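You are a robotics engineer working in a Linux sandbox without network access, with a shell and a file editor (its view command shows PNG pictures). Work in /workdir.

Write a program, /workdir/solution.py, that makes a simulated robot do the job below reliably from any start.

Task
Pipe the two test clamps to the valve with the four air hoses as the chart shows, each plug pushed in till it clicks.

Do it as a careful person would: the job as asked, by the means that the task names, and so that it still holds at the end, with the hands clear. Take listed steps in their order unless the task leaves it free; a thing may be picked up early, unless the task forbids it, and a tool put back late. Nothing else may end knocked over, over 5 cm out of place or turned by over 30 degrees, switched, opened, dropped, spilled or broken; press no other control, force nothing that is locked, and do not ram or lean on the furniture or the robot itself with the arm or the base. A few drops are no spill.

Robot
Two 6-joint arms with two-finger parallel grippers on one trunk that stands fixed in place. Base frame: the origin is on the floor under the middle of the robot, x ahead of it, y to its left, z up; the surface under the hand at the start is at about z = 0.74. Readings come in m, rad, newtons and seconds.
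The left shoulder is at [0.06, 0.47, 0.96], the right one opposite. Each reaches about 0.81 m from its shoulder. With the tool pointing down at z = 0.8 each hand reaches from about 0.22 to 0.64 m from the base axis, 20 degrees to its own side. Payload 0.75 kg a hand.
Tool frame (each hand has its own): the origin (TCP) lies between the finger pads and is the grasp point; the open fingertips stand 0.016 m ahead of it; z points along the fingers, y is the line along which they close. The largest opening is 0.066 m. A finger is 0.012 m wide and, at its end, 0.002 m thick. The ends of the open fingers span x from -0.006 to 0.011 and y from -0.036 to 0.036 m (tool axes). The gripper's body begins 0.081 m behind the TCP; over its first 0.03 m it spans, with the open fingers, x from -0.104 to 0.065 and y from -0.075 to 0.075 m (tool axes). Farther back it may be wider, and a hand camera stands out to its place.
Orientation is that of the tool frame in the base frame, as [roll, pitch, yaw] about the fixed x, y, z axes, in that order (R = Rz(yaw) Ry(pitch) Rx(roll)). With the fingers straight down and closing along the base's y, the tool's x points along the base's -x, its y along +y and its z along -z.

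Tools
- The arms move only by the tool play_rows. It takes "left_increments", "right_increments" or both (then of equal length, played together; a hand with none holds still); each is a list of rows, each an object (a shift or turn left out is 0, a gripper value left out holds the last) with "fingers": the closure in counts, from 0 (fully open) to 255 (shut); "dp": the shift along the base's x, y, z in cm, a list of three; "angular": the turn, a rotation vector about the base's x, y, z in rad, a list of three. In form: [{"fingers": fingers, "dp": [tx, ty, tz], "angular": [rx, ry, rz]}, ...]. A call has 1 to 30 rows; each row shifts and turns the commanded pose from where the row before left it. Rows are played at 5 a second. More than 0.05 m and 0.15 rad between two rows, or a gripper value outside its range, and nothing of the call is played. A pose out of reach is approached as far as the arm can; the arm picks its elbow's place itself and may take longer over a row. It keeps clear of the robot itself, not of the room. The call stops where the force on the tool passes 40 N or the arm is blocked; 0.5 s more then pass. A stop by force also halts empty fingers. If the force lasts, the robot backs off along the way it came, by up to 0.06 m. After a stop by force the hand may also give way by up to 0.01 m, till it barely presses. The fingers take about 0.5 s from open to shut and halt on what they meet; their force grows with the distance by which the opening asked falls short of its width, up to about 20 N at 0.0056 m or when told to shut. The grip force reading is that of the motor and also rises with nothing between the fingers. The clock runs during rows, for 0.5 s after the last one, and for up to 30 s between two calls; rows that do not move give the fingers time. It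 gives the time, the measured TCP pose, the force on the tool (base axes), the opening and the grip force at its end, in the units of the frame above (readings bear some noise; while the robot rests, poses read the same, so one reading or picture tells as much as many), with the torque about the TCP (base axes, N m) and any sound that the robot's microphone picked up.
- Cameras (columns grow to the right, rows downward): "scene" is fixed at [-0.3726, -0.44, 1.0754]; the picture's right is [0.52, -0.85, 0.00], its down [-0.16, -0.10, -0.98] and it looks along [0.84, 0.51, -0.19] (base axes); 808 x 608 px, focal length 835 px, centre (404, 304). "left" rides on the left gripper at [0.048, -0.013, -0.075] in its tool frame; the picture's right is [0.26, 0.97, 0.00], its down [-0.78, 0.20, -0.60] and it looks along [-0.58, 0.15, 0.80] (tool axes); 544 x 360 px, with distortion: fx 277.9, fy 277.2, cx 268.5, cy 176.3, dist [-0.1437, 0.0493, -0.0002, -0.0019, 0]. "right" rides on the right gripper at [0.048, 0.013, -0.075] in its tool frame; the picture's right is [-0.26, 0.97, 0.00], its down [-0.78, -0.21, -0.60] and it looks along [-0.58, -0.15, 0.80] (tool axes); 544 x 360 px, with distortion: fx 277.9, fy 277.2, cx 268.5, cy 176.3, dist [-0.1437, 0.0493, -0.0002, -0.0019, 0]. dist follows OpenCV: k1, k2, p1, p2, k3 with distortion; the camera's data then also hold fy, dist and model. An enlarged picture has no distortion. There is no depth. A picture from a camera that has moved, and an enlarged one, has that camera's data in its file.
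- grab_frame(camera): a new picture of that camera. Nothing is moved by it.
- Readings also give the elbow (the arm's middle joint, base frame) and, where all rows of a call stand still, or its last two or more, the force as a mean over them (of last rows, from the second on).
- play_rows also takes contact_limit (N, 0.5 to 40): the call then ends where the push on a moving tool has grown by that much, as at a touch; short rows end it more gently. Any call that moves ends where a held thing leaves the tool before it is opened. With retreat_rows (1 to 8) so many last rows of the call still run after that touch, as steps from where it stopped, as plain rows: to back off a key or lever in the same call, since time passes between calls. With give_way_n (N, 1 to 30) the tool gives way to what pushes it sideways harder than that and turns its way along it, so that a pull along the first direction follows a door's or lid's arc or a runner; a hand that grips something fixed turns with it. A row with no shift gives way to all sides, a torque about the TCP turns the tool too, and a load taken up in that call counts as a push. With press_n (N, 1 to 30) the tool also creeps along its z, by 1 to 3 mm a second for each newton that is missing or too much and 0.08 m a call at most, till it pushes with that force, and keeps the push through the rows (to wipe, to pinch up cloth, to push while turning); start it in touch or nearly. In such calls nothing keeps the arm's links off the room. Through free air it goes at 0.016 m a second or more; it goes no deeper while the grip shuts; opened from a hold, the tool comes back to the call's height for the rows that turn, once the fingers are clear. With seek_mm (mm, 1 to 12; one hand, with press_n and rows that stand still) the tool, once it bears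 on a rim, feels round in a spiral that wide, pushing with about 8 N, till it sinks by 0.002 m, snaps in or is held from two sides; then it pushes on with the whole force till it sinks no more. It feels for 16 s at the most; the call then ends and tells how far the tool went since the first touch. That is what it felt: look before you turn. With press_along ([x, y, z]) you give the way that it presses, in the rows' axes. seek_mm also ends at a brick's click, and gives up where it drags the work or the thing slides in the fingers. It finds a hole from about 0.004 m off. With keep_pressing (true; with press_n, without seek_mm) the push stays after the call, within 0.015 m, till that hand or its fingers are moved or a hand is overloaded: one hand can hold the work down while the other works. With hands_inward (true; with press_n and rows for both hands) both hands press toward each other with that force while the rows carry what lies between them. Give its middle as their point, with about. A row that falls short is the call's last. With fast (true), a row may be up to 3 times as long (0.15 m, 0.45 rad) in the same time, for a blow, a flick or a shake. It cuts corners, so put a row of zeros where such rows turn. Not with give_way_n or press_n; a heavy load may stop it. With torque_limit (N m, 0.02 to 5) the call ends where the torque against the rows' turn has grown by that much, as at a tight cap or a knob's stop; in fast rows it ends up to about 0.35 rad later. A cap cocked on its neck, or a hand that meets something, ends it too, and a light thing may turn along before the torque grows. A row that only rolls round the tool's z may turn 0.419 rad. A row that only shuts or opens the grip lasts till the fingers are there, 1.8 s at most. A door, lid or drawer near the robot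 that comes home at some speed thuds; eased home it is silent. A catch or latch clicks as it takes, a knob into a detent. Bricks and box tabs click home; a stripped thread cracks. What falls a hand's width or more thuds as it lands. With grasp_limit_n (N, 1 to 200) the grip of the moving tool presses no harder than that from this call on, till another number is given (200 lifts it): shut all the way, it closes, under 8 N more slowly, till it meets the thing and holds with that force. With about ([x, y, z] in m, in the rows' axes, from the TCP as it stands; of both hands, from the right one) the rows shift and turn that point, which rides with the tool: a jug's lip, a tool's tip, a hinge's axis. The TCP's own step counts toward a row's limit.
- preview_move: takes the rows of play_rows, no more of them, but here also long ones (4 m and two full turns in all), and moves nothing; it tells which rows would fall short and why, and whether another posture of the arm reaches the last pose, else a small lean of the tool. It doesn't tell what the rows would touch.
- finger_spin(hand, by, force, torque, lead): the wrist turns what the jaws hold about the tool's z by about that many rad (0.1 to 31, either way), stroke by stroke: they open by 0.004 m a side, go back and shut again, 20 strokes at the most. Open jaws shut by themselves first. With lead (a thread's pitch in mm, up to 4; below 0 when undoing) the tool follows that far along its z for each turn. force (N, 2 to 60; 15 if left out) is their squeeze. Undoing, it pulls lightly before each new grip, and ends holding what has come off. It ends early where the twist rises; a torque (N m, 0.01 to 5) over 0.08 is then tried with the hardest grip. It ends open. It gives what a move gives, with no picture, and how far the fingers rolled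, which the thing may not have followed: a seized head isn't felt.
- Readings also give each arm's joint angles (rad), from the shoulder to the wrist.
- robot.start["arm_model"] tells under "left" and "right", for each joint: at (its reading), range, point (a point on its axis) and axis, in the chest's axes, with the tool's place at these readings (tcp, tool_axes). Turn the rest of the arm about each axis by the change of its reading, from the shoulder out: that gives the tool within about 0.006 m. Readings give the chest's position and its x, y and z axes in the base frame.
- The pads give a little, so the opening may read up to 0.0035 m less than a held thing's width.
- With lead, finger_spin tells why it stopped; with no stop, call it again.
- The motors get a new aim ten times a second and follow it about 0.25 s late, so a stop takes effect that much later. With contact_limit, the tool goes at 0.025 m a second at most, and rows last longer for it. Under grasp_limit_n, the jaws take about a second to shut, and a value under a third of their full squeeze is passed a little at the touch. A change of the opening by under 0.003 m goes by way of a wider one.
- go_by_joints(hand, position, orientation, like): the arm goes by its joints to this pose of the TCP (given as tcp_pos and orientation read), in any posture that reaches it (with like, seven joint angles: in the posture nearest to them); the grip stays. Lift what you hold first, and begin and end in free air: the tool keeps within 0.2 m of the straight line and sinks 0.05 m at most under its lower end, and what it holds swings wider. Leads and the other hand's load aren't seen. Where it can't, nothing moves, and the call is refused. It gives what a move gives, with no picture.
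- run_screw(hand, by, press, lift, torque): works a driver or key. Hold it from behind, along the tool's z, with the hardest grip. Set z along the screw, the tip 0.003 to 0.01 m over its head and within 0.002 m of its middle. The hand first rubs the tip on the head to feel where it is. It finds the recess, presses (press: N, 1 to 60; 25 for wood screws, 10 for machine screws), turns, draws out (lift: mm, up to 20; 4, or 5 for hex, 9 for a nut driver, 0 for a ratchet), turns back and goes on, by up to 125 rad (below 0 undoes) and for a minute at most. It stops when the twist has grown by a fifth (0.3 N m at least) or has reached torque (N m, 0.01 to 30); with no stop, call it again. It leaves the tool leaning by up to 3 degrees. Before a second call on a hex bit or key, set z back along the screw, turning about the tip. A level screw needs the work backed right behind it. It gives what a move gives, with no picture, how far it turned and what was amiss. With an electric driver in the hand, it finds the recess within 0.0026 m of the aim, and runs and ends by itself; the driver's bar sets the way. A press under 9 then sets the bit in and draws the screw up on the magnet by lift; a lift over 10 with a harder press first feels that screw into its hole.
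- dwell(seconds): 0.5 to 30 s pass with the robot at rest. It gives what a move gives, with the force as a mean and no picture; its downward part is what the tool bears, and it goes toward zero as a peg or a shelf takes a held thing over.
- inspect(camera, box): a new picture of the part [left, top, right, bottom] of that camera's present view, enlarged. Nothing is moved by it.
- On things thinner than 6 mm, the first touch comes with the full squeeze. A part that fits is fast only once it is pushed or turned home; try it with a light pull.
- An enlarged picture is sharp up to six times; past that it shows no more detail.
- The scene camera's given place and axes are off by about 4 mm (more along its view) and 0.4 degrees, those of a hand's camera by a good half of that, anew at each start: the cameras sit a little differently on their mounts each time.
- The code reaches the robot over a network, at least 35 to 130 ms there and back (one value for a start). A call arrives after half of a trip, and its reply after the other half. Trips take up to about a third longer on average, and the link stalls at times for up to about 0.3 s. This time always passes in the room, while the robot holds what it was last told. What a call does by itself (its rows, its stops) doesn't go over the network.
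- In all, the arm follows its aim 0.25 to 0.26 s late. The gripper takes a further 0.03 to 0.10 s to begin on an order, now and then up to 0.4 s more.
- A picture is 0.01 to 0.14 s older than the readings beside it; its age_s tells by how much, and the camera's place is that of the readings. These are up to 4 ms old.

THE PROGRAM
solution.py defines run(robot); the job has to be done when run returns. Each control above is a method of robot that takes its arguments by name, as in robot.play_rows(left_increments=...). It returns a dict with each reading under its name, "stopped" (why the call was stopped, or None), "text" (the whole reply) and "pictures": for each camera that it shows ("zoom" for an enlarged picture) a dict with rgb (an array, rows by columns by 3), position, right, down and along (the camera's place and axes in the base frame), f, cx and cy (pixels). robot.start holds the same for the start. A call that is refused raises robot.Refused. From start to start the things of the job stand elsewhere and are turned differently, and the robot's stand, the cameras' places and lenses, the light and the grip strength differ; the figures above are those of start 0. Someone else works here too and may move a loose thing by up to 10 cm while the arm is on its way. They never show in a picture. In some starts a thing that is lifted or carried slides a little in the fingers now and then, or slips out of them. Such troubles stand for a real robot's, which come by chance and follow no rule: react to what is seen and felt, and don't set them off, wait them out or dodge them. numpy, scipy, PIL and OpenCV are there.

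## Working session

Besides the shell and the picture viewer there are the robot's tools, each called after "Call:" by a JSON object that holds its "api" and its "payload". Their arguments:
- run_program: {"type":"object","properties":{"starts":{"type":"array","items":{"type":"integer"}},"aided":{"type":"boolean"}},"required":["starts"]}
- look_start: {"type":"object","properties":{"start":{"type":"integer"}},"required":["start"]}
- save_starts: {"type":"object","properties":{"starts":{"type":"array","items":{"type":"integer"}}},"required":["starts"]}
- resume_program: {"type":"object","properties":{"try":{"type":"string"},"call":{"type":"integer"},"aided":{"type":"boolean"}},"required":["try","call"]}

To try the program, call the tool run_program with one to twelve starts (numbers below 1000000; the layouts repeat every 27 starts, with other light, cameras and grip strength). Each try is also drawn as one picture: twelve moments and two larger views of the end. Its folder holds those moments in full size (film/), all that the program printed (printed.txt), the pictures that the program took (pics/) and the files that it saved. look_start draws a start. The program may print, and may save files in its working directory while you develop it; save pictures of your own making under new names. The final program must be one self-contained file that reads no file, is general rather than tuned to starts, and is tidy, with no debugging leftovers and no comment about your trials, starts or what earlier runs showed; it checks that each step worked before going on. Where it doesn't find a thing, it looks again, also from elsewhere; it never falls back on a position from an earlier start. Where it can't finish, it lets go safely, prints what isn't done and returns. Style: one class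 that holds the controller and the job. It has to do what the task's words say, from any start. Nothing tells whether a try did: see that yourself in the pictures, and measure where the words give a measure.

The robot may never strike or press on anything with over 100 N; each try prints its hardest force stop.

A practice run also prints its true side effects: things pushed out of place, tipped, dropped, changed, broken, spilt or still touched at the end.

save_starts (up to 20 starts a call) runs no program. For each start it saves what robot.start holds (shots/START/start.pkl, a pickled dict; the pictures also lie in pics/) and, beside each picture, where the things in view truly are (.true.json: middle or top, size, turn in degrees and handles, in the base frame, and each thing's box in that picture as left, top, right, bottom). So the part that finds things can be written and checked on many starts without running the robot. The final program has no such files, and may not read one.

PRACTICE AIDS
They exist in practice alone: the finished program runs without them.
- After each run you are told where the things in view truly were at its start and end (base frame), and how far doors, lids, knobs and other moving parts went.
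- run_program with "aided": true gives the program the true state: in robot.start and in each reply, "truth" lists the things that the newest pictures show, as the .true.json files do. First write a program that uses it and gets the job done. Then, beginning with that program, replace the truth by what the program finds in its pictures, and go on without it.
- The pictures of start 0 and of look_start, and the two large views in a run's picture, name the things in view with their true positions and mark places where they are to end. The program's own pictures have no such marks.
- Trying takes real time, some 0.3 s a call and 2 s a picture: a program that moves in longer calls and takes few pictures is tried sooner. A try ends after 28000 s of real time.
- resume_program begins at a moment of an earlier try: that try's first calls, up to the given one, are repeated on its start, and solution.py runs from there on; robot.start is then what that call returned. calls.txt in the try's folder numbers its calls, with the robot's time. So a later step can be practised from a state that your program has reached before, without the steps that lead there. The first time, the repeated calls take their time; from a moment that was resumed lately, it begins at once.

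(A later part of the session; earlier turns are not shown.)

Call:
{"api": "run_program", "payload": {"starts": [2010,2024,2016,2020,2023,2003,2015,1998,1999,2000,2001,2002]}}

```text
start 2010: the program ran to its end; ended at 1006 s after 771 calls; force stops 0; side effects: none; picture: runs/081_start2010/film.png
truly, at the start (base frame, m): blue air hose middle [0.386, -0.027, 0.745]; blue hose plug middle [0.391, 0.211, 0.747], turned 4.0 degrees; blue hose plug middle [0.359, -0.263, 0.747], turned 168.0 degrees; black air hose middle [0.39, -0.146, 0.746]; black hose plug middle [0.353, 0.084, 0.748], turned 25.0 degrees; black hose plug middle [0.359, -0.379, 0.748], turned 163.0 degrees; green air hose middle [0.397, 0.012, 0.747]; green hose plug middle [0.347, 0.24, 0.747], turned -160.0 degrees; green hose plug middle [0.381, -0.222, 0.748], turned -10.0 degrees; red air hose middle [0.23, 0.048, 0.743]; red hose plug middle [0.246, 0.286, 0.747], turned -2.0 degrees; red hose plug middle [0.225, -0.19, 0.747], turned 177.0 degrees
truly, at the end (base frame, m): blue air hose middle [0.3, 0.225, 0.764]; blue hose plug middle [0.421, 0.135, 0.78], turned -90.0 degrees; blue hose plug middle [0.421, 0.315, 0.78], turned -90.0 degrees; black air hose middle [0.3, 0.17, 0.76]; black hose plug middle [0.421, 0.085, 0.78], turned -90.0 degrees; black hose plug middle [0.421, 0.255, 0.78], turned -91.0 degrees; green air hose middle [0.306, -0.075, 0.765]; green hose plug middle [0.42, -0.195, 0.78], turned -90.0 degrees; green hose plug middle [0.421, 0.035, 0.78], turned -90.0 degrees; red air hose middle [0.298, -0.078, 0.759]; red hose plug middle [0.421, -0.135, 0.78], turned -89.0 degrees; red hose plug middle [0.421, -0.015, 0.78], turned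 -90.0 degrees
Setback: no hold on the green hose where it was seen.
All eight plugs have clicked in.

start 2024: the program ran to its end; ended at 1001 s after 796 calls; force stops 0; side effects: rig black a on the floor; rig black b on the floor; picture: runs/081_start2024/film.png
truly, at the start (base frame, m): blue air hose middle [0.417, 0.08, 0.749]; blue hose plug middle [0.454, 0.315, 0.747], turned -7.0 degrees; blue hose plug middle [0.362, -0.148, 0.749], turned 151.0 degrees; black air hose middle [0.428, -0.096, 0.747]; black hose plug middle [0.316, 0.108, 0.748], turned 46.0 degrees; black hose plug middle [0.467, -0.326, 0.747], turned 176.0 degrees; green air hose middle [0.408, -0.005, 0.748]; green hose plug middle [0.404, 0.233, 0.747], turned -176.0 degrees; green hose plug middle [0.419, -0.241, 0.747], turned 11.0 degrees; red air hose middle [0.29, -0.03, 0.743]; red hose plug middle [0.293, 0.208, 0.747], turned 1.0 degrees; red hose plug middle [0.298, -0.268, 0.747], turned -180.0 degrees
truly, at the end (base frame, m): blue air hose middle [0.351, 0.125, 0.765]; blue hose plug middle [0.47, 0.215, 0.78], turned 89.0 degrees; blue hose plug middle [0.471, 0.035, 0.78], turned 90.0 degrees; black air hose middle [0.167, -0.271, 0.003]; black hose plug middle [0.294, -0.427, 0.008], turned -167.0 degrees; black hose plug middle [-0.039, -0.279, 0.008], turned 114.0 degrees; green air hose middle [0.358, -0.188, 0.767]; green hose plug middle [0.471, -0.065, 0.78], turned -90.0 degrees; green hose plug middle [0.471, -0.295, 0.78], turned -90.0 degrees; red air hose middle [0.348, -0.169, 0.759]; red hose plug middle [0.47, -0.114, 0.779], turned -90.0 degrees; red hose plug middle [0.471, -0.235, 0.78], turned -89.0 degrees
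Setback: the left fingers do not hold what they should.
Setback: no loose hose is in sight.
Setback: no loose hose is in sight.
Setback: no loose hose is in sight.
Setback: no loose hose is in sight.
Setback: no loose hose is in sight.
Setback: no loose hose is in sight.
Setback: no loose hose is in sight.
Setback: no loose hose is in sight.
Setback: no loose hose is in sight.
Setback: no loose hose is in sight.
Setback: no loose hose is in sight.
Setback: no loose hose is in sight.
Setback: no loose hose is in sight.
Setback: no loose hose is in sight.
Setback: no loose hose is in sight.
Setback: no loose hose is in sight.
Setback: no loose hose is in sight.
Setback: no loose hose is in sight.
Setback: no loose hose is in sight.
Not done: black into B1, black into SILL OPEN.

start 2016: the program ran to its end; ended at 783 s after 623 calls; force stops 0; side effects: none; picture: runs/081_start2016/film.png
truly, at the start (base frame, m): blue air hose middle [0.418, 0.108, 0.743]; blue hose plug middle [0.415, 0.346, 0.747], turned 2.0 degrees; blue hose plug middle [0.432, -0.129, 0.747], turned -178.0 degrees; black air hose middle [0.457, -0.072, 0.743]; black hose plug middle [0.449, 0.166, 0.747], turned 6.0 degrees; black hose plug middle [0.47, -0.31, 0.747], turned -179.0 degrees; green air hose middle [0.338, 0.198, 0.748]; green hose plug middle [0.342, 0.435, 0.748], turned 168.0 degrees; green hose plug middle [0.38, -0.033, 0.748], turned 41.0 degrees; red air hose middle [0.354, -0.01, 0.746]; red hose plug middle [0.289, 0.218, 0.748], turned 22.0 degrees; red hose plug middle [0.395, -0.244, 0.748], turned -179.0 degrees
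truly, at the end (base frame, m): blue air hose middle [0.35, 0.224, 0.763]; blue hose plug middle [0.471, 0.135, 0.78], turned -90.0 degrees; blue hose plug middle [0.471, 0.315, 0.78], turned -90.0 degrees; black air hose middle [0.35, 0.169, 0.759]; black hose plug middle [0.471, 0.085, 0.78], turned -90.0 degrees; black hose plug middle [0.471, 0.255, 0.78], turned -90.0 degrees; green air hose middle [0.355, -0.08, 0.765]; green hose plug middle [0.471, -0.195, 0.78], turned -90.0 degrees; green hose plug middle [0.471, 0.035, 0.78], turned -89.0 degrees; red air hose middle [0.348, -0.076, 0.761]; red hose plug middle [0.471, -0.135, 0.78], turned -89.0 degrees; red hose plug middle [0.471, -0.014, 0.78], turned -92.0 degrees
All eight plugs have clicked in.

start 2020: the program ran to its end; ended at 887 s after 692 calls; force stops 0; side effects: rig blue b is still touched; picture: runs/081_start2020/film.png
truly, at the start (base frame, m): blue air hose middle [0.385, 0.158, 0.743]; blue hose plug middle [0.415, 0.394, 0.747], turned -6.0 degrees; blue hose plug middle [0.365, -0.079, 0.747], turned 174.0 degrees; black air hose middle [0.301, -0.026, 0.743]; black hose plug middle [0.305, 0.212, 0.747], turned 1.0 degrees; black hose plug middle [0.309, -0.264, 0.747], turned -180.0 degrees; green air hose middle [0.231, 0.088, 0.743]; green hose plug middle [0.227, 0.325, 0.747], turned -2.0 degrees; green hose plug middle [0.253, -0.149, 0.747], turned 179.0 degrees; red air hose middle [0.208, -0.065, 0.745]; red hose plug middle [0.261, 0.163, 0.748], turned -21.0 degrees; red hose plug middle [0.231, -0.296, 0.747], turned -164.0 degrees
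truly, at the end (base frame, m): blue air hose middle [0.156, 0.139, 0.52]; blue hose plug middle [0.164, 0.138, 0.282], turned -83.0 degrees; blue hose plug middle [0.175, 0.136, 0.757], turned 99.0 degrees; black air hose middle [0.3, 0.17, 0.759]; black hose plug middle [0.421, 0.085, 0.779], turned -90.0 degrees; black hose plug middle [0.421, 0.255, 0.78], turned -91.0 degrees; green air hose middle [0.305, -0.081, 0.768]; green hose plug middle [0.421, -0.195, 0.78], turned -90.0 degrees; green hose plug middle [0.421, 0.035, 0.78], turned -90.0 degrees; red air hose middle [0.297, -0.071, 0.762]; red hose plug middle [0.421, -0.014, 0.78], turned -91.0 degrees; red hose plug middle [0.421, -0.135, 0.78], turned -89.0 degrees
Setback: the blue plug has shifted in the fingers.
Setback: no loose hose is in sight.
Setback: no loose hose is in sight.
Setback: no loose hose is in sight.
Setback: no loose hose is in sight.
Setback: no loose hose is in sight.
Setback: no loose hose is in sight.
Setback: no loose hose is in sight.
Setback: no loose hose is in sight.
Setback: no loose hose is in sight.
Setback: no loose hose is in sight.
Setback: no loose hose is in sight.
Setback: no loose hose is in sight.
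Setback: no loose hose is in sight.
Setback: no loose hose is in sight.
Setback: no loose hose is in sight.
Setback: no loose hose is in sight.
Setback: no loose hose is in sight.
Setback: no loose hose is in sight.
Setback: no loose hose is in sight.
Setback: no loose hose is in sight.
Setback: no loose hose is in sight.
Not done: blue into A1, blue into SILL SHUT.

start 2023: the program ran to its end; ended at 841 s after 654 calls; force stops 0; side effects: none; picture: runs/081_start2023/film.png
truly, at the start (base frame, m): blue air hose middle [0.33, 0.041, 0.752]; blue hose plug middle [0.246, 0.26, 0.747], turned -153.0 degrees; blue hose plug middle [0.361, -0.193, 0.748], turned 3.0 degrees; black air hose middle [0.299, -0.137, 0.743]; black hose plug middle [0.327, 0.099, 0.747], turned -5.0 degrees; black hose plug middle [0.282, -0.375, 0.747], turned 175.0 degrees; green air hose middle [0.378, 0.075, 0.743]; green hose plug middle [0.347, 0.311, 0.747], turned 8.0 degrees; green hose plug middle [0.421, -0.159, 0.747], turned -172.0 degrees; red air hose middle [0.205, -0.015, 0.743]; red hose plug middle [0.207, 0.224, 0.747], turned 1.0 degrees; red hose plug middle [0.214, -0.252, 0.747], turned -179.0 degrees
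truly, at the end (base frame, m): blue air hose middle [0.301, 0.125, 0.766]; blue hose plug middle [0.42, 0.035, 0.78], turned 90.0 degrees; blue hose plug middle [0.421, 0.215, 0.78], turned 90.0 degrees; black air hose middle [0.3, 0.07, 0.76]; black hose plug middle [0.421, -0.015, 0.78], turned -89.0 degrees; black hose plug middle [0.421, 0.155, 0.78], turned -91.0 degrees; green air hose middle [0.307, -0.179, 0.759]; green hose plug middle [0.421, -0.295, 0.78], turned -90.0 degrees; green hose plug middle [0.421, -0.065, 0.78], turned -89.0 degrees; red air hose middle [0.297, -0.173, 0.761]; red hose plug middle [0.421, -0.115, 0.78], turned -90.0 degrees; red hose plug middle [0.421, -0.235, 0.78], turned -90.0 degrees
Setback: the left fingers do not hold what they should.
All eight plugs have clicked in.

start 2003: the program ran to its end; ended at 940 s after 731 calls; force stops 4, the hardest at 50 N; side effects: none; picture: runs/081_start2003/film.png
truly, at the start (base frame, m): blue air hose middle [0.345, 0.034, 0.746]; blue hose plug middle [0.261, 0.256, 0.747], turned 31.0 degrees; blue hose plug middle [0.389, -0.199, 0.747], turned -179.0 degrees; black air hose middle [0.307, 0.026, 0.746]; black hose plug middle [0.371, 0.253, 0.747], turned -4.0 degrees; black hose plug middle [0.194, -0.181, 0.748], turned 140.0 degrees; green air hose middle [0.302, -0.056, 0.745]; green hose plug middle [0.23, 0.17, 0.747], turned 26.0 degrees; green hose plug middle [0.364, -0.287, 0.747], turned -169.0 degrees; red air hose middle [0.276, -0.033, 0.743]; red hose plug middle [0.328, 0.199, 0.747], turned -13.0 degrees; red hose plug middle [0.243, -0.269, 0.747], turned 171.0 degrees
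truly, at the end (base frame, m): blue air hose middle [0.301, 0.125, 0.761]; blue hose plug middle [0.421, 0.035, 0.78], turned -90.0 degrees; blue hose plug middle [0.421, 0.215, 0.78], turned -91.0 degrees; black air hose middle [0.3, 0.07, 0.767]; black hose plug middle [0.421, -0.015, 0.78], turned 98.0 degrees; black hose plug middle [0.421, 0.155, 0.78], turned -93.0 degrees; green air hose middle [0.308, -0.181, 0.758]; green hose plug middle [0.421, -0.295, 0.78], turned -89.0 degrees; green hose plug middle [0.421, -0.065, 0.78], turned -91.0 degrees; red air hose middle [0.298, -0.172, 0.761]; red hose plug middle [0.421, -0.235, 0.78], turned -90.0 degrees; red hose plug middle [0.421, -0.115, 0.78], turned -90.0 degrees
Setback: the right arm was stopped: stopped in row 3 (right hand): the held thing left the tool; the commanded pose is now the measured one.
Setback: the right arm fell short.
Setback: the right fingers do not hold what they should.
Setback: the red plug has shifted in the fingers.
Setback: the right arm was stopped: stopped in row 1 (right hand): the force on the tool passed its limit at 40 N (the readings are from after the stop); the commanded pose is now the measured one.
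Setback: the right arm was stopped: stopped in row 1 (right hand): the force on the tool passed its limit at 50 N (the readings are from after the stop); the commanded pose is now the measured one.
Setback: the right arm was stopped: stopped in row 1 (right hand): the force on the tool passed its limit at 46 N (the readings are from after the stop); the commanded pose is now the measured one.
Setback: the right arm was stopped: stopped in row 1 (right hand): the force on the tool passed its limit at 40 N (the readings are from after the stop); the commanded pose is now the measured one.
All eight plugs have clicked in.

start 2015: the program ran to its end; ended at 948 s after 742 calls; force stops 0; side effects: none; picture: runs/081_start2015/film.png
truly, at the start (base frame, m): blue air hose middle [0.487, 0.109, 0.743]; blue hose plug middle [0.538, 0.341, 0.747], turned -12.0 degrees; blue hose plug middle [0.447, -0.126, 0.747], turned 169.0 degrees; black air hose middle [0.503, -0.138, 0.743]; black hose plug middle [0.517, 0.1, 0.747], turned -2.0 degrees; black hose plug middle [0.501, -0.376, 0.747], turned 178.0 degrees; green air hose middle [0.367, 0.114, 0.743]; green hose plug middle [0.384, 0.351, 0.747], turned -2.0 degrees; green hose plug middle [0.363, -0.124, 0.747], turned 177.0 degrees; red air hose middle [0.309, 0.008, 0.743]; red hose plug middle [0.31, 0.246, 0.747], turned 1.0 degrees; red hose plug middle [0.318, -0.23, 0.747], turned -179.0 degrees
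truly, at the end (base frame, m): blue air hose middle [0.4, 0.173, 0.763]; blue hose plug middle [0.521, 0.085, 0.78], turned -90.0 degrees; blue hose plug middle [0.521, 0.265, 0.78], turned -90.0 degrees; black air hose middle [0.4, 0.122, 0.759]; black hose plug middle [0.521, 0.035, 0.78], turned -89.0 degrees; black hose plug middle [0.521, 0.205, 0.78], turned -91.0 degrees; green air hose middle [0.407, -0.13, 0.76]; green hose plug middle [0.521, -0.245, 0.78], turned -90.0 degrees; green hose plug middle [0.521, -0.015, 0.78], turned -90.0 degrees; red air hose middle [0.397, -0.124, 0.762]; red hose plug middle [0.521, -0.065, 0.78], turned -90.0 degrees; red hose plug middle [0.521, -0.185, 0.78], turned -90.0 degrees
All eight plugs have clicked in.

start 1998: the program ran to its end; ended at 663 s after 543 calls; force stops 0; side effects: none; picture: runs/081_start1998/film.png
truly, at the start (base frame, m): blue air hose middle [0.446, 0.097, 0.746]; blue hose plug middle [0.424, 0.334, 0.747], turned 7.0 degrees; blue hose plug middle [0.475, -0.139, 0.747], turned -176.0 degrees; black air hose middle [0.389, -0.011, 0.743]; black hose plug middle [0.372, 0.224, 0.747], turned -2.0 degrees; black hose plug middle [0.449, -0.241, 0.747], turned -166.0 degrees; green air hose middle [0.428, 0.107, 0.745]; green hose plug middle [0.441, 0.345, 0.747], turned 5.0 degrees; green hose plug middle [0.394, -0.128, 0.748], turned 166.0 degrees; red air hose middle [0.3, -0.129, 0.743]; red hose plug middle [0.281, 0.108, 0.747], turned 6.0 degrees; red hose plug middle [0.329, -0.366, 0.747], turned -174.0 degrees
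truly, at the end (base frame, m): blue air hose middle [0.35, 0.174, 0.763]; blue hose plug middle [0.471, 0.085, 0.78], turned -90.0 degrees; blue hose plug middle [0.471, 0.265, 0.78], turned -90.0 degrees; black air hose middle [0.35, 0.12, 0.76]; black hose plug middle [0.471, 0.035, 0.78], turned -90.0 degrees; black hose plug middle [0.471, 0.205, 0.78], turned -90.0 degrees; green air hose middle [0.355, -0.13, 0.765]; green hose plug middle [0.471, -0.245, 0.78], turned -90.0 degrees; green hose plug middle [0.47, -0.015, 0.78], turned -89.0 degrees; red air hose middle [0.348, -0.123, 0.759]; red hose plug middle [0.471, -0.185, 0.78], turned -89.0 degrees; red hose plug middle [0.471, -0.065, 0.78], turned -91.0 degrees
All eight plugs have clicked in.

start 1999: the program ran to its end; ended at 717 s after 567 calls; force stops 0; side effects: none; picture: runs/081_start1999/film.png
truly, at the start (base frame, m): blue air hose middle [0.463, 0.145, 0.743]; blue hose plug middle [0.454, 0.383, 0.747], turned 4.0 degrees; blue hose plug middle [0.483, -0.092, 0.747], turned -177.0 degrees; black air hose middle [0.42, -0.08, 0.743]; black hose plug middle [0.425, 0.158, 0.747], turned 0.0 degrees; black hose plug middle [0.426, -0.318, 0.747], turned -180.0 degrees; green air hose middle [0.375, 0.213, 0.743]; green hose plug middle [0.374, 0.451, 0.747], turned 2.0 degrees; green hose plug middle [0.388, -0.025, 0.747], turned -178.0 degrees; red air hose middle [0.364, 0.012, 0.743]; red hose plug middle [0.351, 0.25, 0.747], turned 5.0 degrees; red hose plug middle [0.388, -0.225, 0.747], turned -176.0 degrees
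truly, at the end (base frame, m): blue air hose middle [0.4, 0.223, 0.763]; blue hose plug middle [0.521, 0.135, 0.78], turned -90.0 degrees; blue hose plug middle [0.521, 0.315, 0.78], turned -90.0 degrees; black air hose middle [0.4, 0.17, 0.76]; black hose plug middle [0.521, 0.085, 0.78], turned -90.0 degrees; black hose plug middle [0.521, 0.255, 0.78], turned -90.0 degrees; green air hose middle [0.406, -0.082, 0.766]; green hose plug middle [0.521, -0.195, 0.78], turned -90.0 degrees; green hose plug middle [0.521, 0.035, 0.78], turned -89.0 degrees; red air hose middle [0.398, -0.07, 0.76]; red hose plug middle [0.521, -0.135, 0.78], turned -89.0 degrees; red hose plug middle [0.521, -0.015, 0.78], turned -90.0 degrees
All eight plugs have clicked in.

start 2000: the program ran to its end; ended at 829 s after 617 calls; force stops 0; side effects: none; picture: runs/081_start2000/film.png
truly, at the start (base frame, m): blue air hose middle [0.46, -0.048, 0.743]; blue hose plug middle [0.462, 0.19, 0.747], turned 1.0 degrees; blue hose plug middle [0.468, -0.286, 0.747], turned -179.0 degrees; black air hose middle [0.403, -0.021, 0.743]; black hose plug middle [0.416, 0.217, 0.747], turned -1.0 degrees; black hose plug middle [0.403, -0.259, 0.747], turned 178.0 degrees; green air hose middle [0.365, 0.105, 0.743]; green hose plug middle [0.382, 0.342, 0.747], turned -3.0 degrees; green hose plug middle [0.359, -0.133, 0.747], turned 177.0 degrees; red air hose middle [0.322, -0.042, 0.743]; red hose plug middle [0.331, 0.196, 0.747], turned -1.0 degrees; red hose plug middle [0.324, -0.28, 0.747], turned 179.0 degrees
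truly, at the end (base frame, m): blue air hose middle [0.401, 0.175, 0.76]; blue hose plug middle [0.52, 0.085, 0.779], turned -90.0 degrees; blue hose plug middle [0.521, 0.265, 0.78], turned -90.0 degrees; black air hose middle [0.399, 0.12, 0.761]; black hose plug middle [0.521, 0.035, 0.779], turned -90.0 degrees; black hose plug middle [0.521, 0.205, 0.779], turned -91.0 degrees; green air hose middle [0.407, -0.129, 0.759]; green hose plug middle [0.521, -0.245, 0.78], turned -90.0 degrees; green hose plug middle [0.521, -0.015, 0.78], turned -89.0 degrees; red air hose middle [0.397, -0.123, 0.761]; red hose plug middle [0.521, -0.065, 0.78], turned -90.0 degrees; red hose plug middle [0.521, -0.185, 0.78], turned -90.0 degrees
All eight plugs have clicked in.

start 2001: the program ran to its end; ended at 743 s after 558 calls; force stops 0; side effects: none; picture: runs/081_start2001/film.png
truly, at the start (base frame, m): blue air hose middle [0.451, 0.098, 0.743]; blue hose plug middle [0.453, 0.336, 0.747], turned 1.0 degrees; blue hose plug middle [0.46, -0.14, 0.747], turned -179.0 degrees; black air hose middle [0.434, -0.096, 0.743]; black hose plug middle [0.421, 0.142, 0.747], turned 4.0 degrees; black hose plug middle [0.458, -0.333, 0.747], turned -176.0 degrees; green air hose middle [0.492, 0.038, 0.743]; green hose plug middle [0.504, 0.276, 0.747], turned -2.0 degrees; green hose plug middle [0.491, -0.2, 0.747], turned 178.0 degrees; red air hose middle [0.317, -0.069, 0.743]; red hose plug middle [0.311, 0.169, 0.747], turned 3.0 degrees; red hose plug middle [0.334, -0.307, 0.747], turned -177.0 degrees
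truly, at the end (base frame, m): blue air hose middle [0.401, 0.176, 0.76]; blue hose plug middle [0.521, 0.085, 0.78], turned -90.0 degrees; blue hose plug middle [0.521, 0.265, 0.78], turned -91.0 degrees; black air hose middle [0.4, 0.12, 0.762]; black hose plug middle [0.521, 0.035, 0.78], turned -90.0 degrees; black hose plug middle [0.521, 0.205, 0.78], turned -90.0 degrees; green air hose middle [0.41, -0.131, 0.769]; green hose plug middle [0.52, -0.245, 0.78], turned 90.0 degrees; green hose plug middle [0.521, -0.015, 0.78], turned 90.0 degrees; red air hose middle [0.398, -0.122, 0.759]; red hose plug middle [0.521, -0.185, 0.78], turned -89.0 degrees; red hose plug middle [0.521, -0.064, 0.78], turned -91.0 degrees
All eight plugs have clicked in.

start 2002: the program ran to its end; ended at 734 s after 585 calls; force stops 0; side effects: none; picture: runs/081_start2002/film.png
truly, at the start (base frame, m): blue air hose middle [0.416, -0.016, 0.743]; blue hose plug middle [0.412, 0.222, 0.747], turned 2.0 degrees; blue hose plug middle [0.43, -0.253, 0.747], turned -178.0 degrees; black air hose middle [0.452, -0.088, 0.743]; black hose plug middle [0.457, 0.15, 0.747], turned 0.0 degrees; black hose plug middle [0.459, -0.326, 0.747], turned -180.0 degrees; green air hose middle [0.364, 0.027, 0.743]; green hose plug middle [0.347, 0.264, 0.747], turned 6.0 degrees; green hose plug middle [0.393, -0.21, 0.747], turned -175.0 degrees; red air hose middle [0.327, -0.022, 0.743]; red hose plug middle [0.31, 0.215, 0.747], turned 5.0 degrees; red hose plug middle [0.355, -0.258, 0.747], turned -175.0 degrees; hose chart middle [0.774, -0.07, 0.873], turned -103.0 degrees
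truly, at the end (base frame, m): blue air hose middle [0.351, 0.175, 0.762]; blue hose plug middle [0.471, 0.085, 0.78], turned -90.0 degrees; blue hose plug middle [0.471, 0.265, 0.78], turned -90.0 degrees; black air hose middle [0.35, 0.117, 0.759]; black hose plug middle [0.471, 0.035, 0.78], turned -90.0 degrees; black hose plug middle [0.471, 0.205, 0.78], turned -90.0 degrees; green air hose middle [0.357, -0.129, 0.759]; green hose plug middle [0.471, -0.245, 0.78], turned -90.0 degrees; green hose plug middle [0.471, -0.015, 0.78], turned -90.0 degrees; red air hose middle [0.348, -0.123, 0.761]; red hose plug middle [0.471, -0.185, 0.78], turned -90.0 degrees; red hose plug middle [0.471, -0.065, 0.78], turned -90.0 degrees
All eight plugs have clicked in.
```

```bash
cd /workdir; ls runs/081_start2024 runs/081_start2024/film; ls runs/081_start2024/pics | wc -l; head -3 runs/081_start2024/calls.txt; cat dev/replay.py | head -60
```

```text
runs/081_start2024:
calls.txt
film
film.png
pics
printed.txt
solution.py

runs/081_start2024/film:
00_0s.png
01_37s.png
02_78s.png
03_118s.png
04_166s.png
05_240s.png
06_298s.png
07_421s.png
08_595s.png
09_736s.png
10_860s.png
11_1001s.png
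396
1 1.1 s play_rows
2 4.1 s play_rows
3 4.2 s inspect
"""offline replay of the pictures of an unaided run"""
import sys,pickle,json,glob,os
sys.path[:0]=['/workdir']
from prog import *
np.set_printoptions(precision=3,suppress=True,linewidth=200)
class Fake:
    Refused=KeyError
    def __init__(s,run):
        s.start=pickle.load(open(f'/workdir/shots/{run.split("start")[1]}/start.pkl','rb'))
        s.files=sorted(glob.glob(f'/workdir/runs/{run}/pics/*_zoom.png')); s.i=0
    def seek(s,n): s.i=[int(os.path.basename(f).split('_')[0]) for f in s.files].index(n)
    def inspect(s,camera,box):
        f=s.files[s.i]; s.i+=1; d=json.load(open(f[:-4]+'.json'))
        d={k:(np.array(v) if isinstance(v,list) else v) for k,v in d.items()}; d['rgb']=cv2.imread(f)[...,::-1]
        return dict(text='',pictures=dict(zoom=d))
class R(Piping):
    def aim(s,arm,aims): arm.aim=arm.q=aims[-1]
    def move(s,arm,*g,**k): super().move(arm,*g,pace=0.035,learn=False)
    def set_fingers(s,arm,o): arm.gap=o
def make(run):
    F=Fake(run); C=R(F); C.find_rig(0); return F,C
```

View /workdir/runs/081_start2024/film.png

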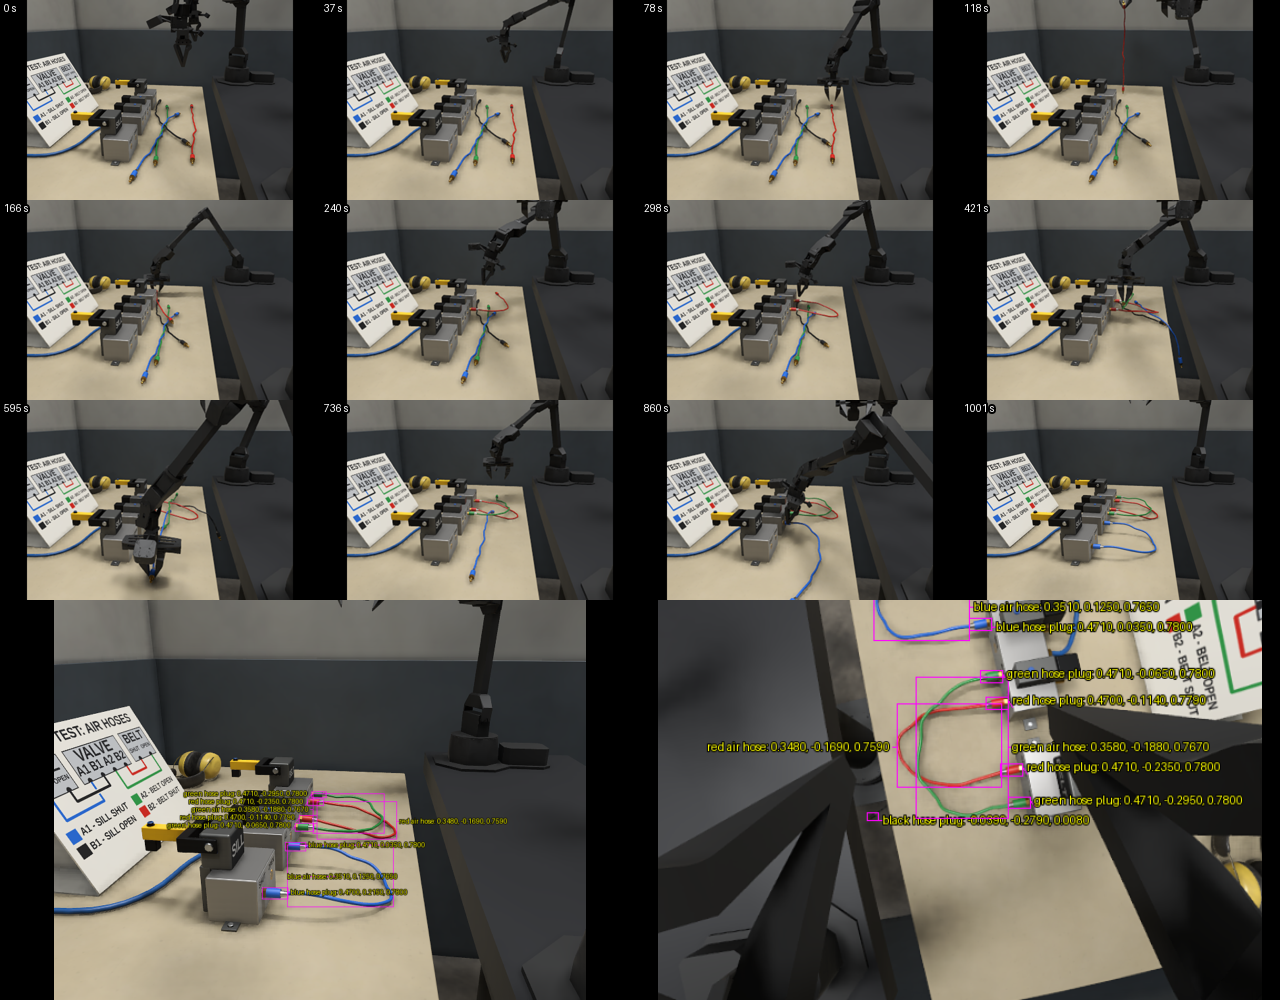

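View /workdir/runs/081_start2020/film.png

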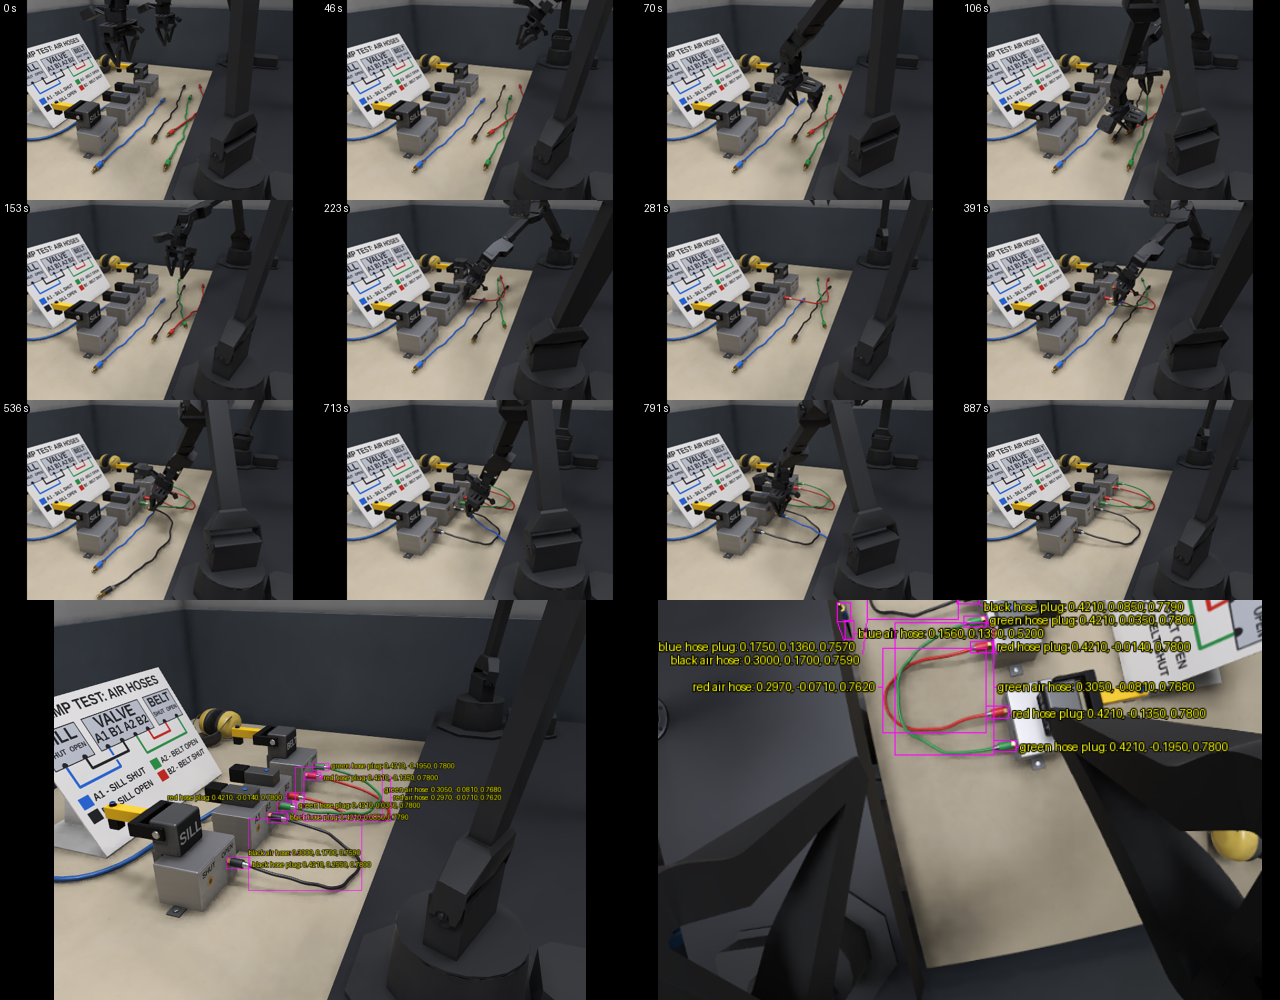

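```bash
cd /workdir; cat > dev/sheet2.py <<'E'
import sys,glob,os,cv2,numpy as np,json
run,a,b=sys.argv[1],float(sys.argv[2]),float(sys.argv[3]); W=int(sys.argv[4]) if len(sys.argv)>4 else 300
calls=[l.split() for l in open(f'runs/{run}/calls.txt')]
ins=[(int(c[0]),float(c[1])) for c in calls if c[3]=='inspect']
fs=sorted(glob.glob(f'runs/{run}/pics/*_zoom.png'),key=lambda f:int(os.path.basename(f).split('_')[0]))
ims=[]
for (n,t),f in zip(ins,fs):
    if a<=t<=b:
        im=cv2.resize(cv2.imread(f),(W,W*2//3),interpolation=cv2.INTER_AREA); cv2.putText(im,f'{n} {t:.0f}s',(3,14),0,.5,(0,0,255),2); ims.append(im)
k=1800//W
while len(ims)%k: ims.append(0*ims[0])
cv2.imwrite(sys.argv[5] if len(sys.argv)>5 else 'tmp/p1.png',np.vstack([np.hstack(ims[i:i+k]) for i in range(0,len(ims),k)])); print(len(ins),len(fs),len(ims))
E
python3 dev/sheet2.py 081_start2020 610 835 300 tmp/p1.png; python3 dev/sheet2.py 081_start2024 315 660 257 tmp/p2.png; grep dwell runs/081_start2020/calls.txt | tr '\n' ' '; echo; grep dwell runs/081_start2024/calls.txt | tr '\n' ' '
```

```text
183 183 48
195 195 49
120 182.8 s dwell 263 371.6 s dwell 379 517.7 s dwell 499 666.1 s dwell 511 698.7 s dwell 523 731.5 s dwell 535 764.0 s dwell 
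67 118.0 s dwell 108 190.5 s dwell 268 385.2 s dwell 280 414.2 s dwell 362 533.4 s dwell 460 672.9 s dwell 581 819.9 s dwell 
```

View /workdir/tmp/p1.png

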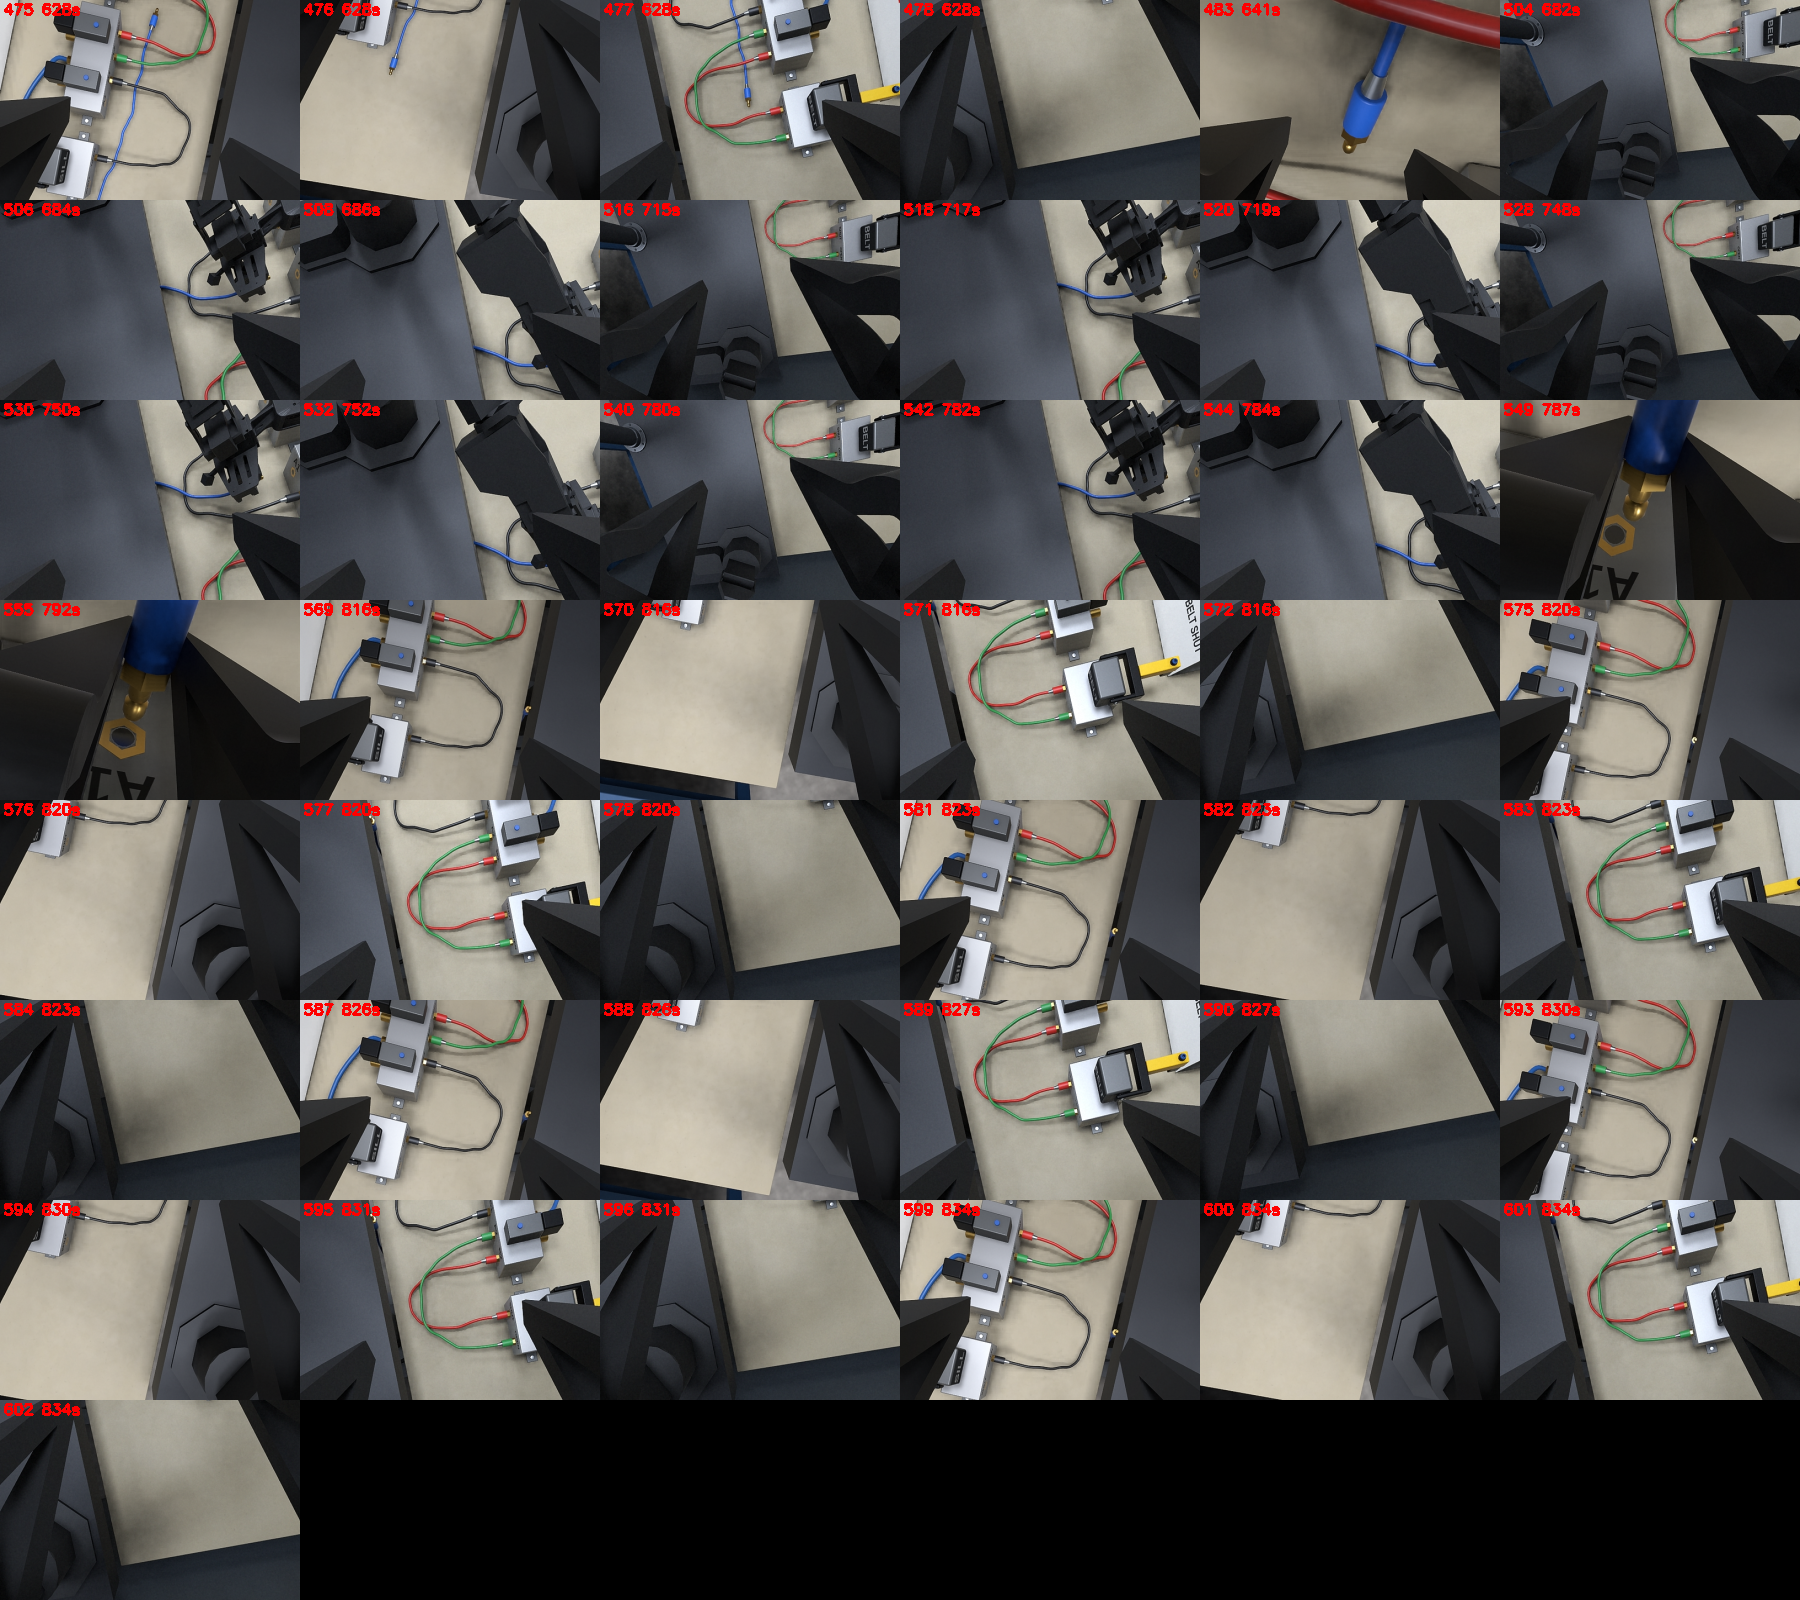

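View /workdir/tmp/p2.png

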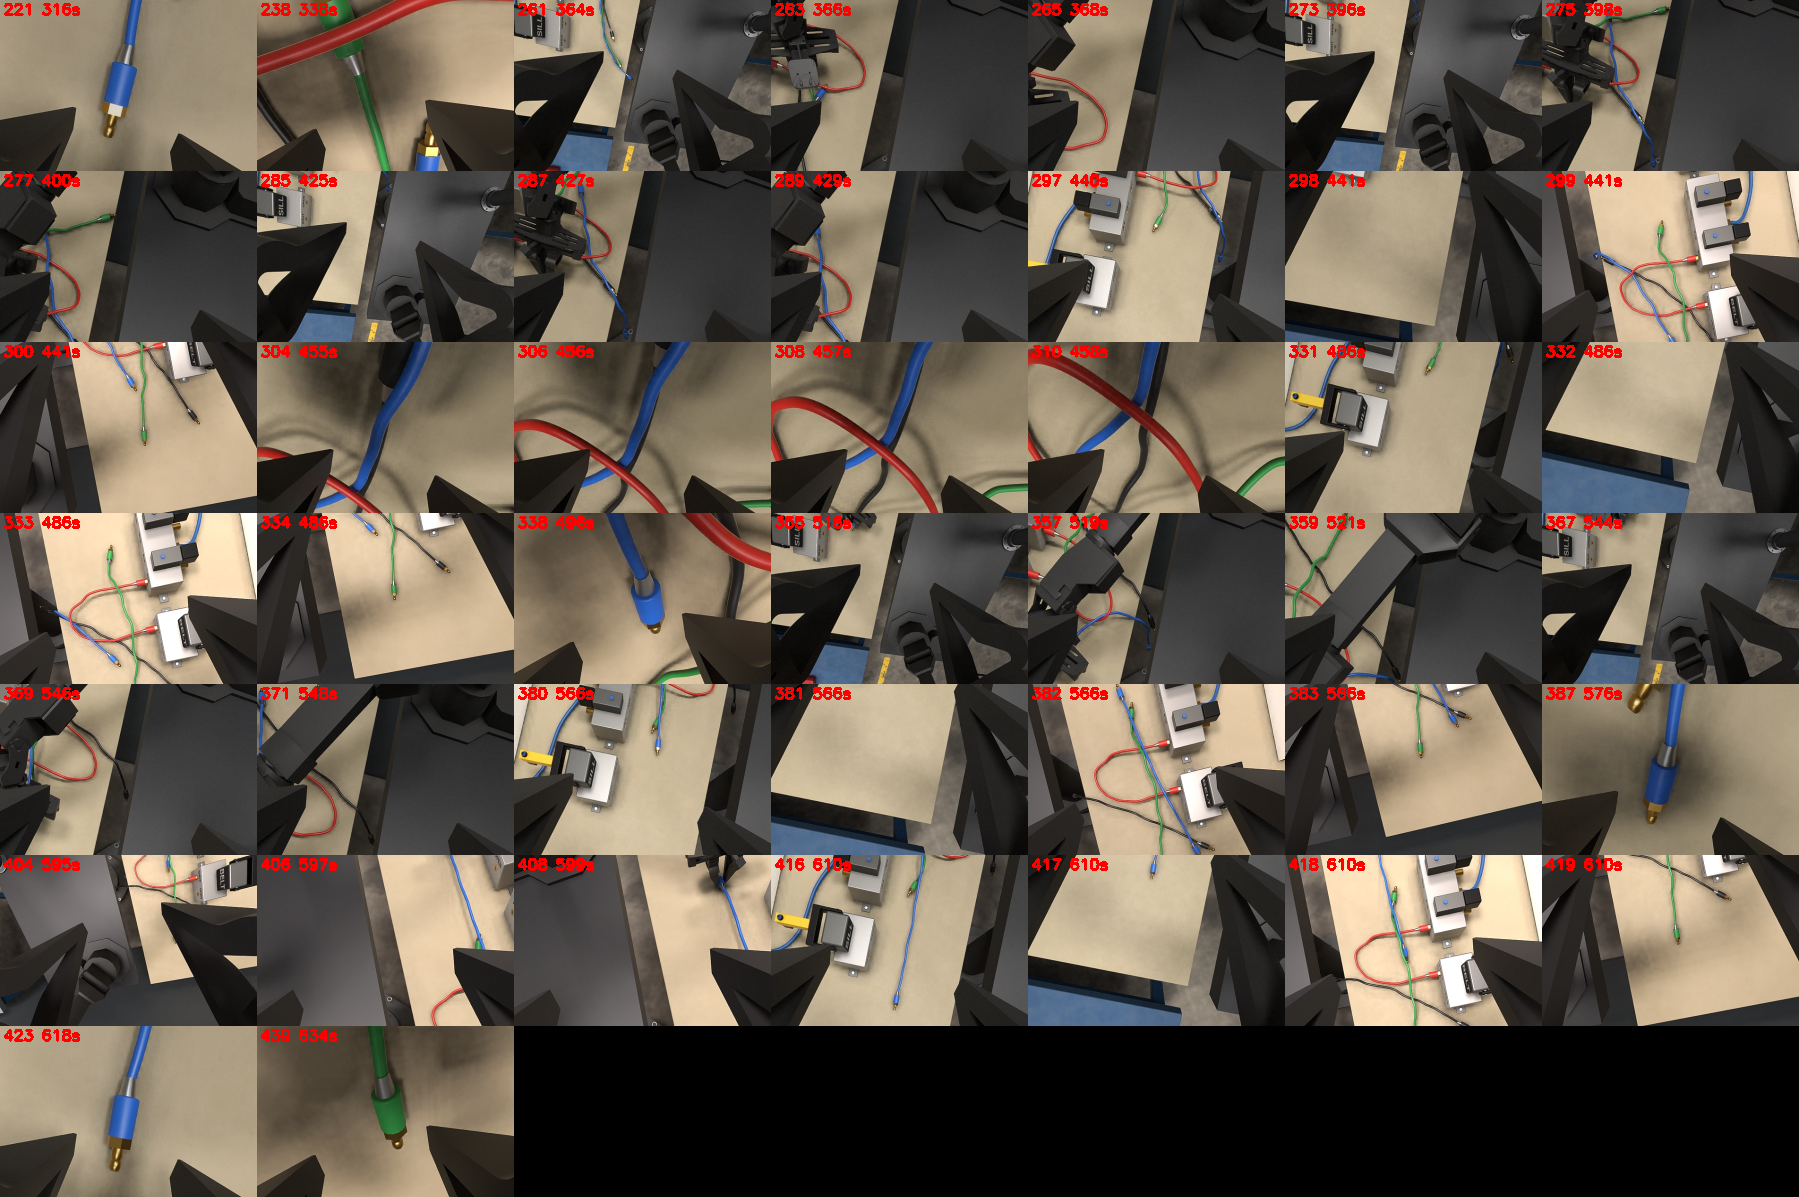

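```bash
cd /workdir; python3 dev/sheet2.py 081_start2020 683 687 800 tmp/a.png; python3 - <<'E'
import cv2,numpy as np,glob,re
a=cv2.imread('/workdir/tmp/a.png')[:533,:1600]
b=np.hstack([cv2.resize(cv2.imread('/workdir/runs/081_start2020/film/'+f),(800,600)) for f in ('09_713s.png','10_791s.png')])
cv2.imwrite('/workdir/tmp/p1.png',np.vstack([a,b[150:]]))
# repeated layings in unaided runs
from collections import Counter
c=Counter()
for f in sorted(glob.glob('/workdir/runs/0[6-8]*_start*/calls.txt')):
    if not re.search(r'start(10[0-3]\d|5400\d\d|(199|20[0-2])\d)/',f): continue
    t=[float(l.split()[1]) for l in open(f) if 'dwell' in l]
    n=1
    for x,y in zip(t,t[1:]+[1e9]):
        if y-x<40: n+=1
        else:
            c[n]+=1
            if n>2: print(f.split('/')[3],x,n)
            n=1
print(c)
E
```

```text
183 183 2
067_start1025 280.3 4
068_start1038 325.8 3
068_start540012 1041.0 4
068_start540026 343.9 4
072_start540022 686.6 3
081_start2020 764.0 4
Counter({1: 225, 2: 6, 4: 4, 3: 2})
```

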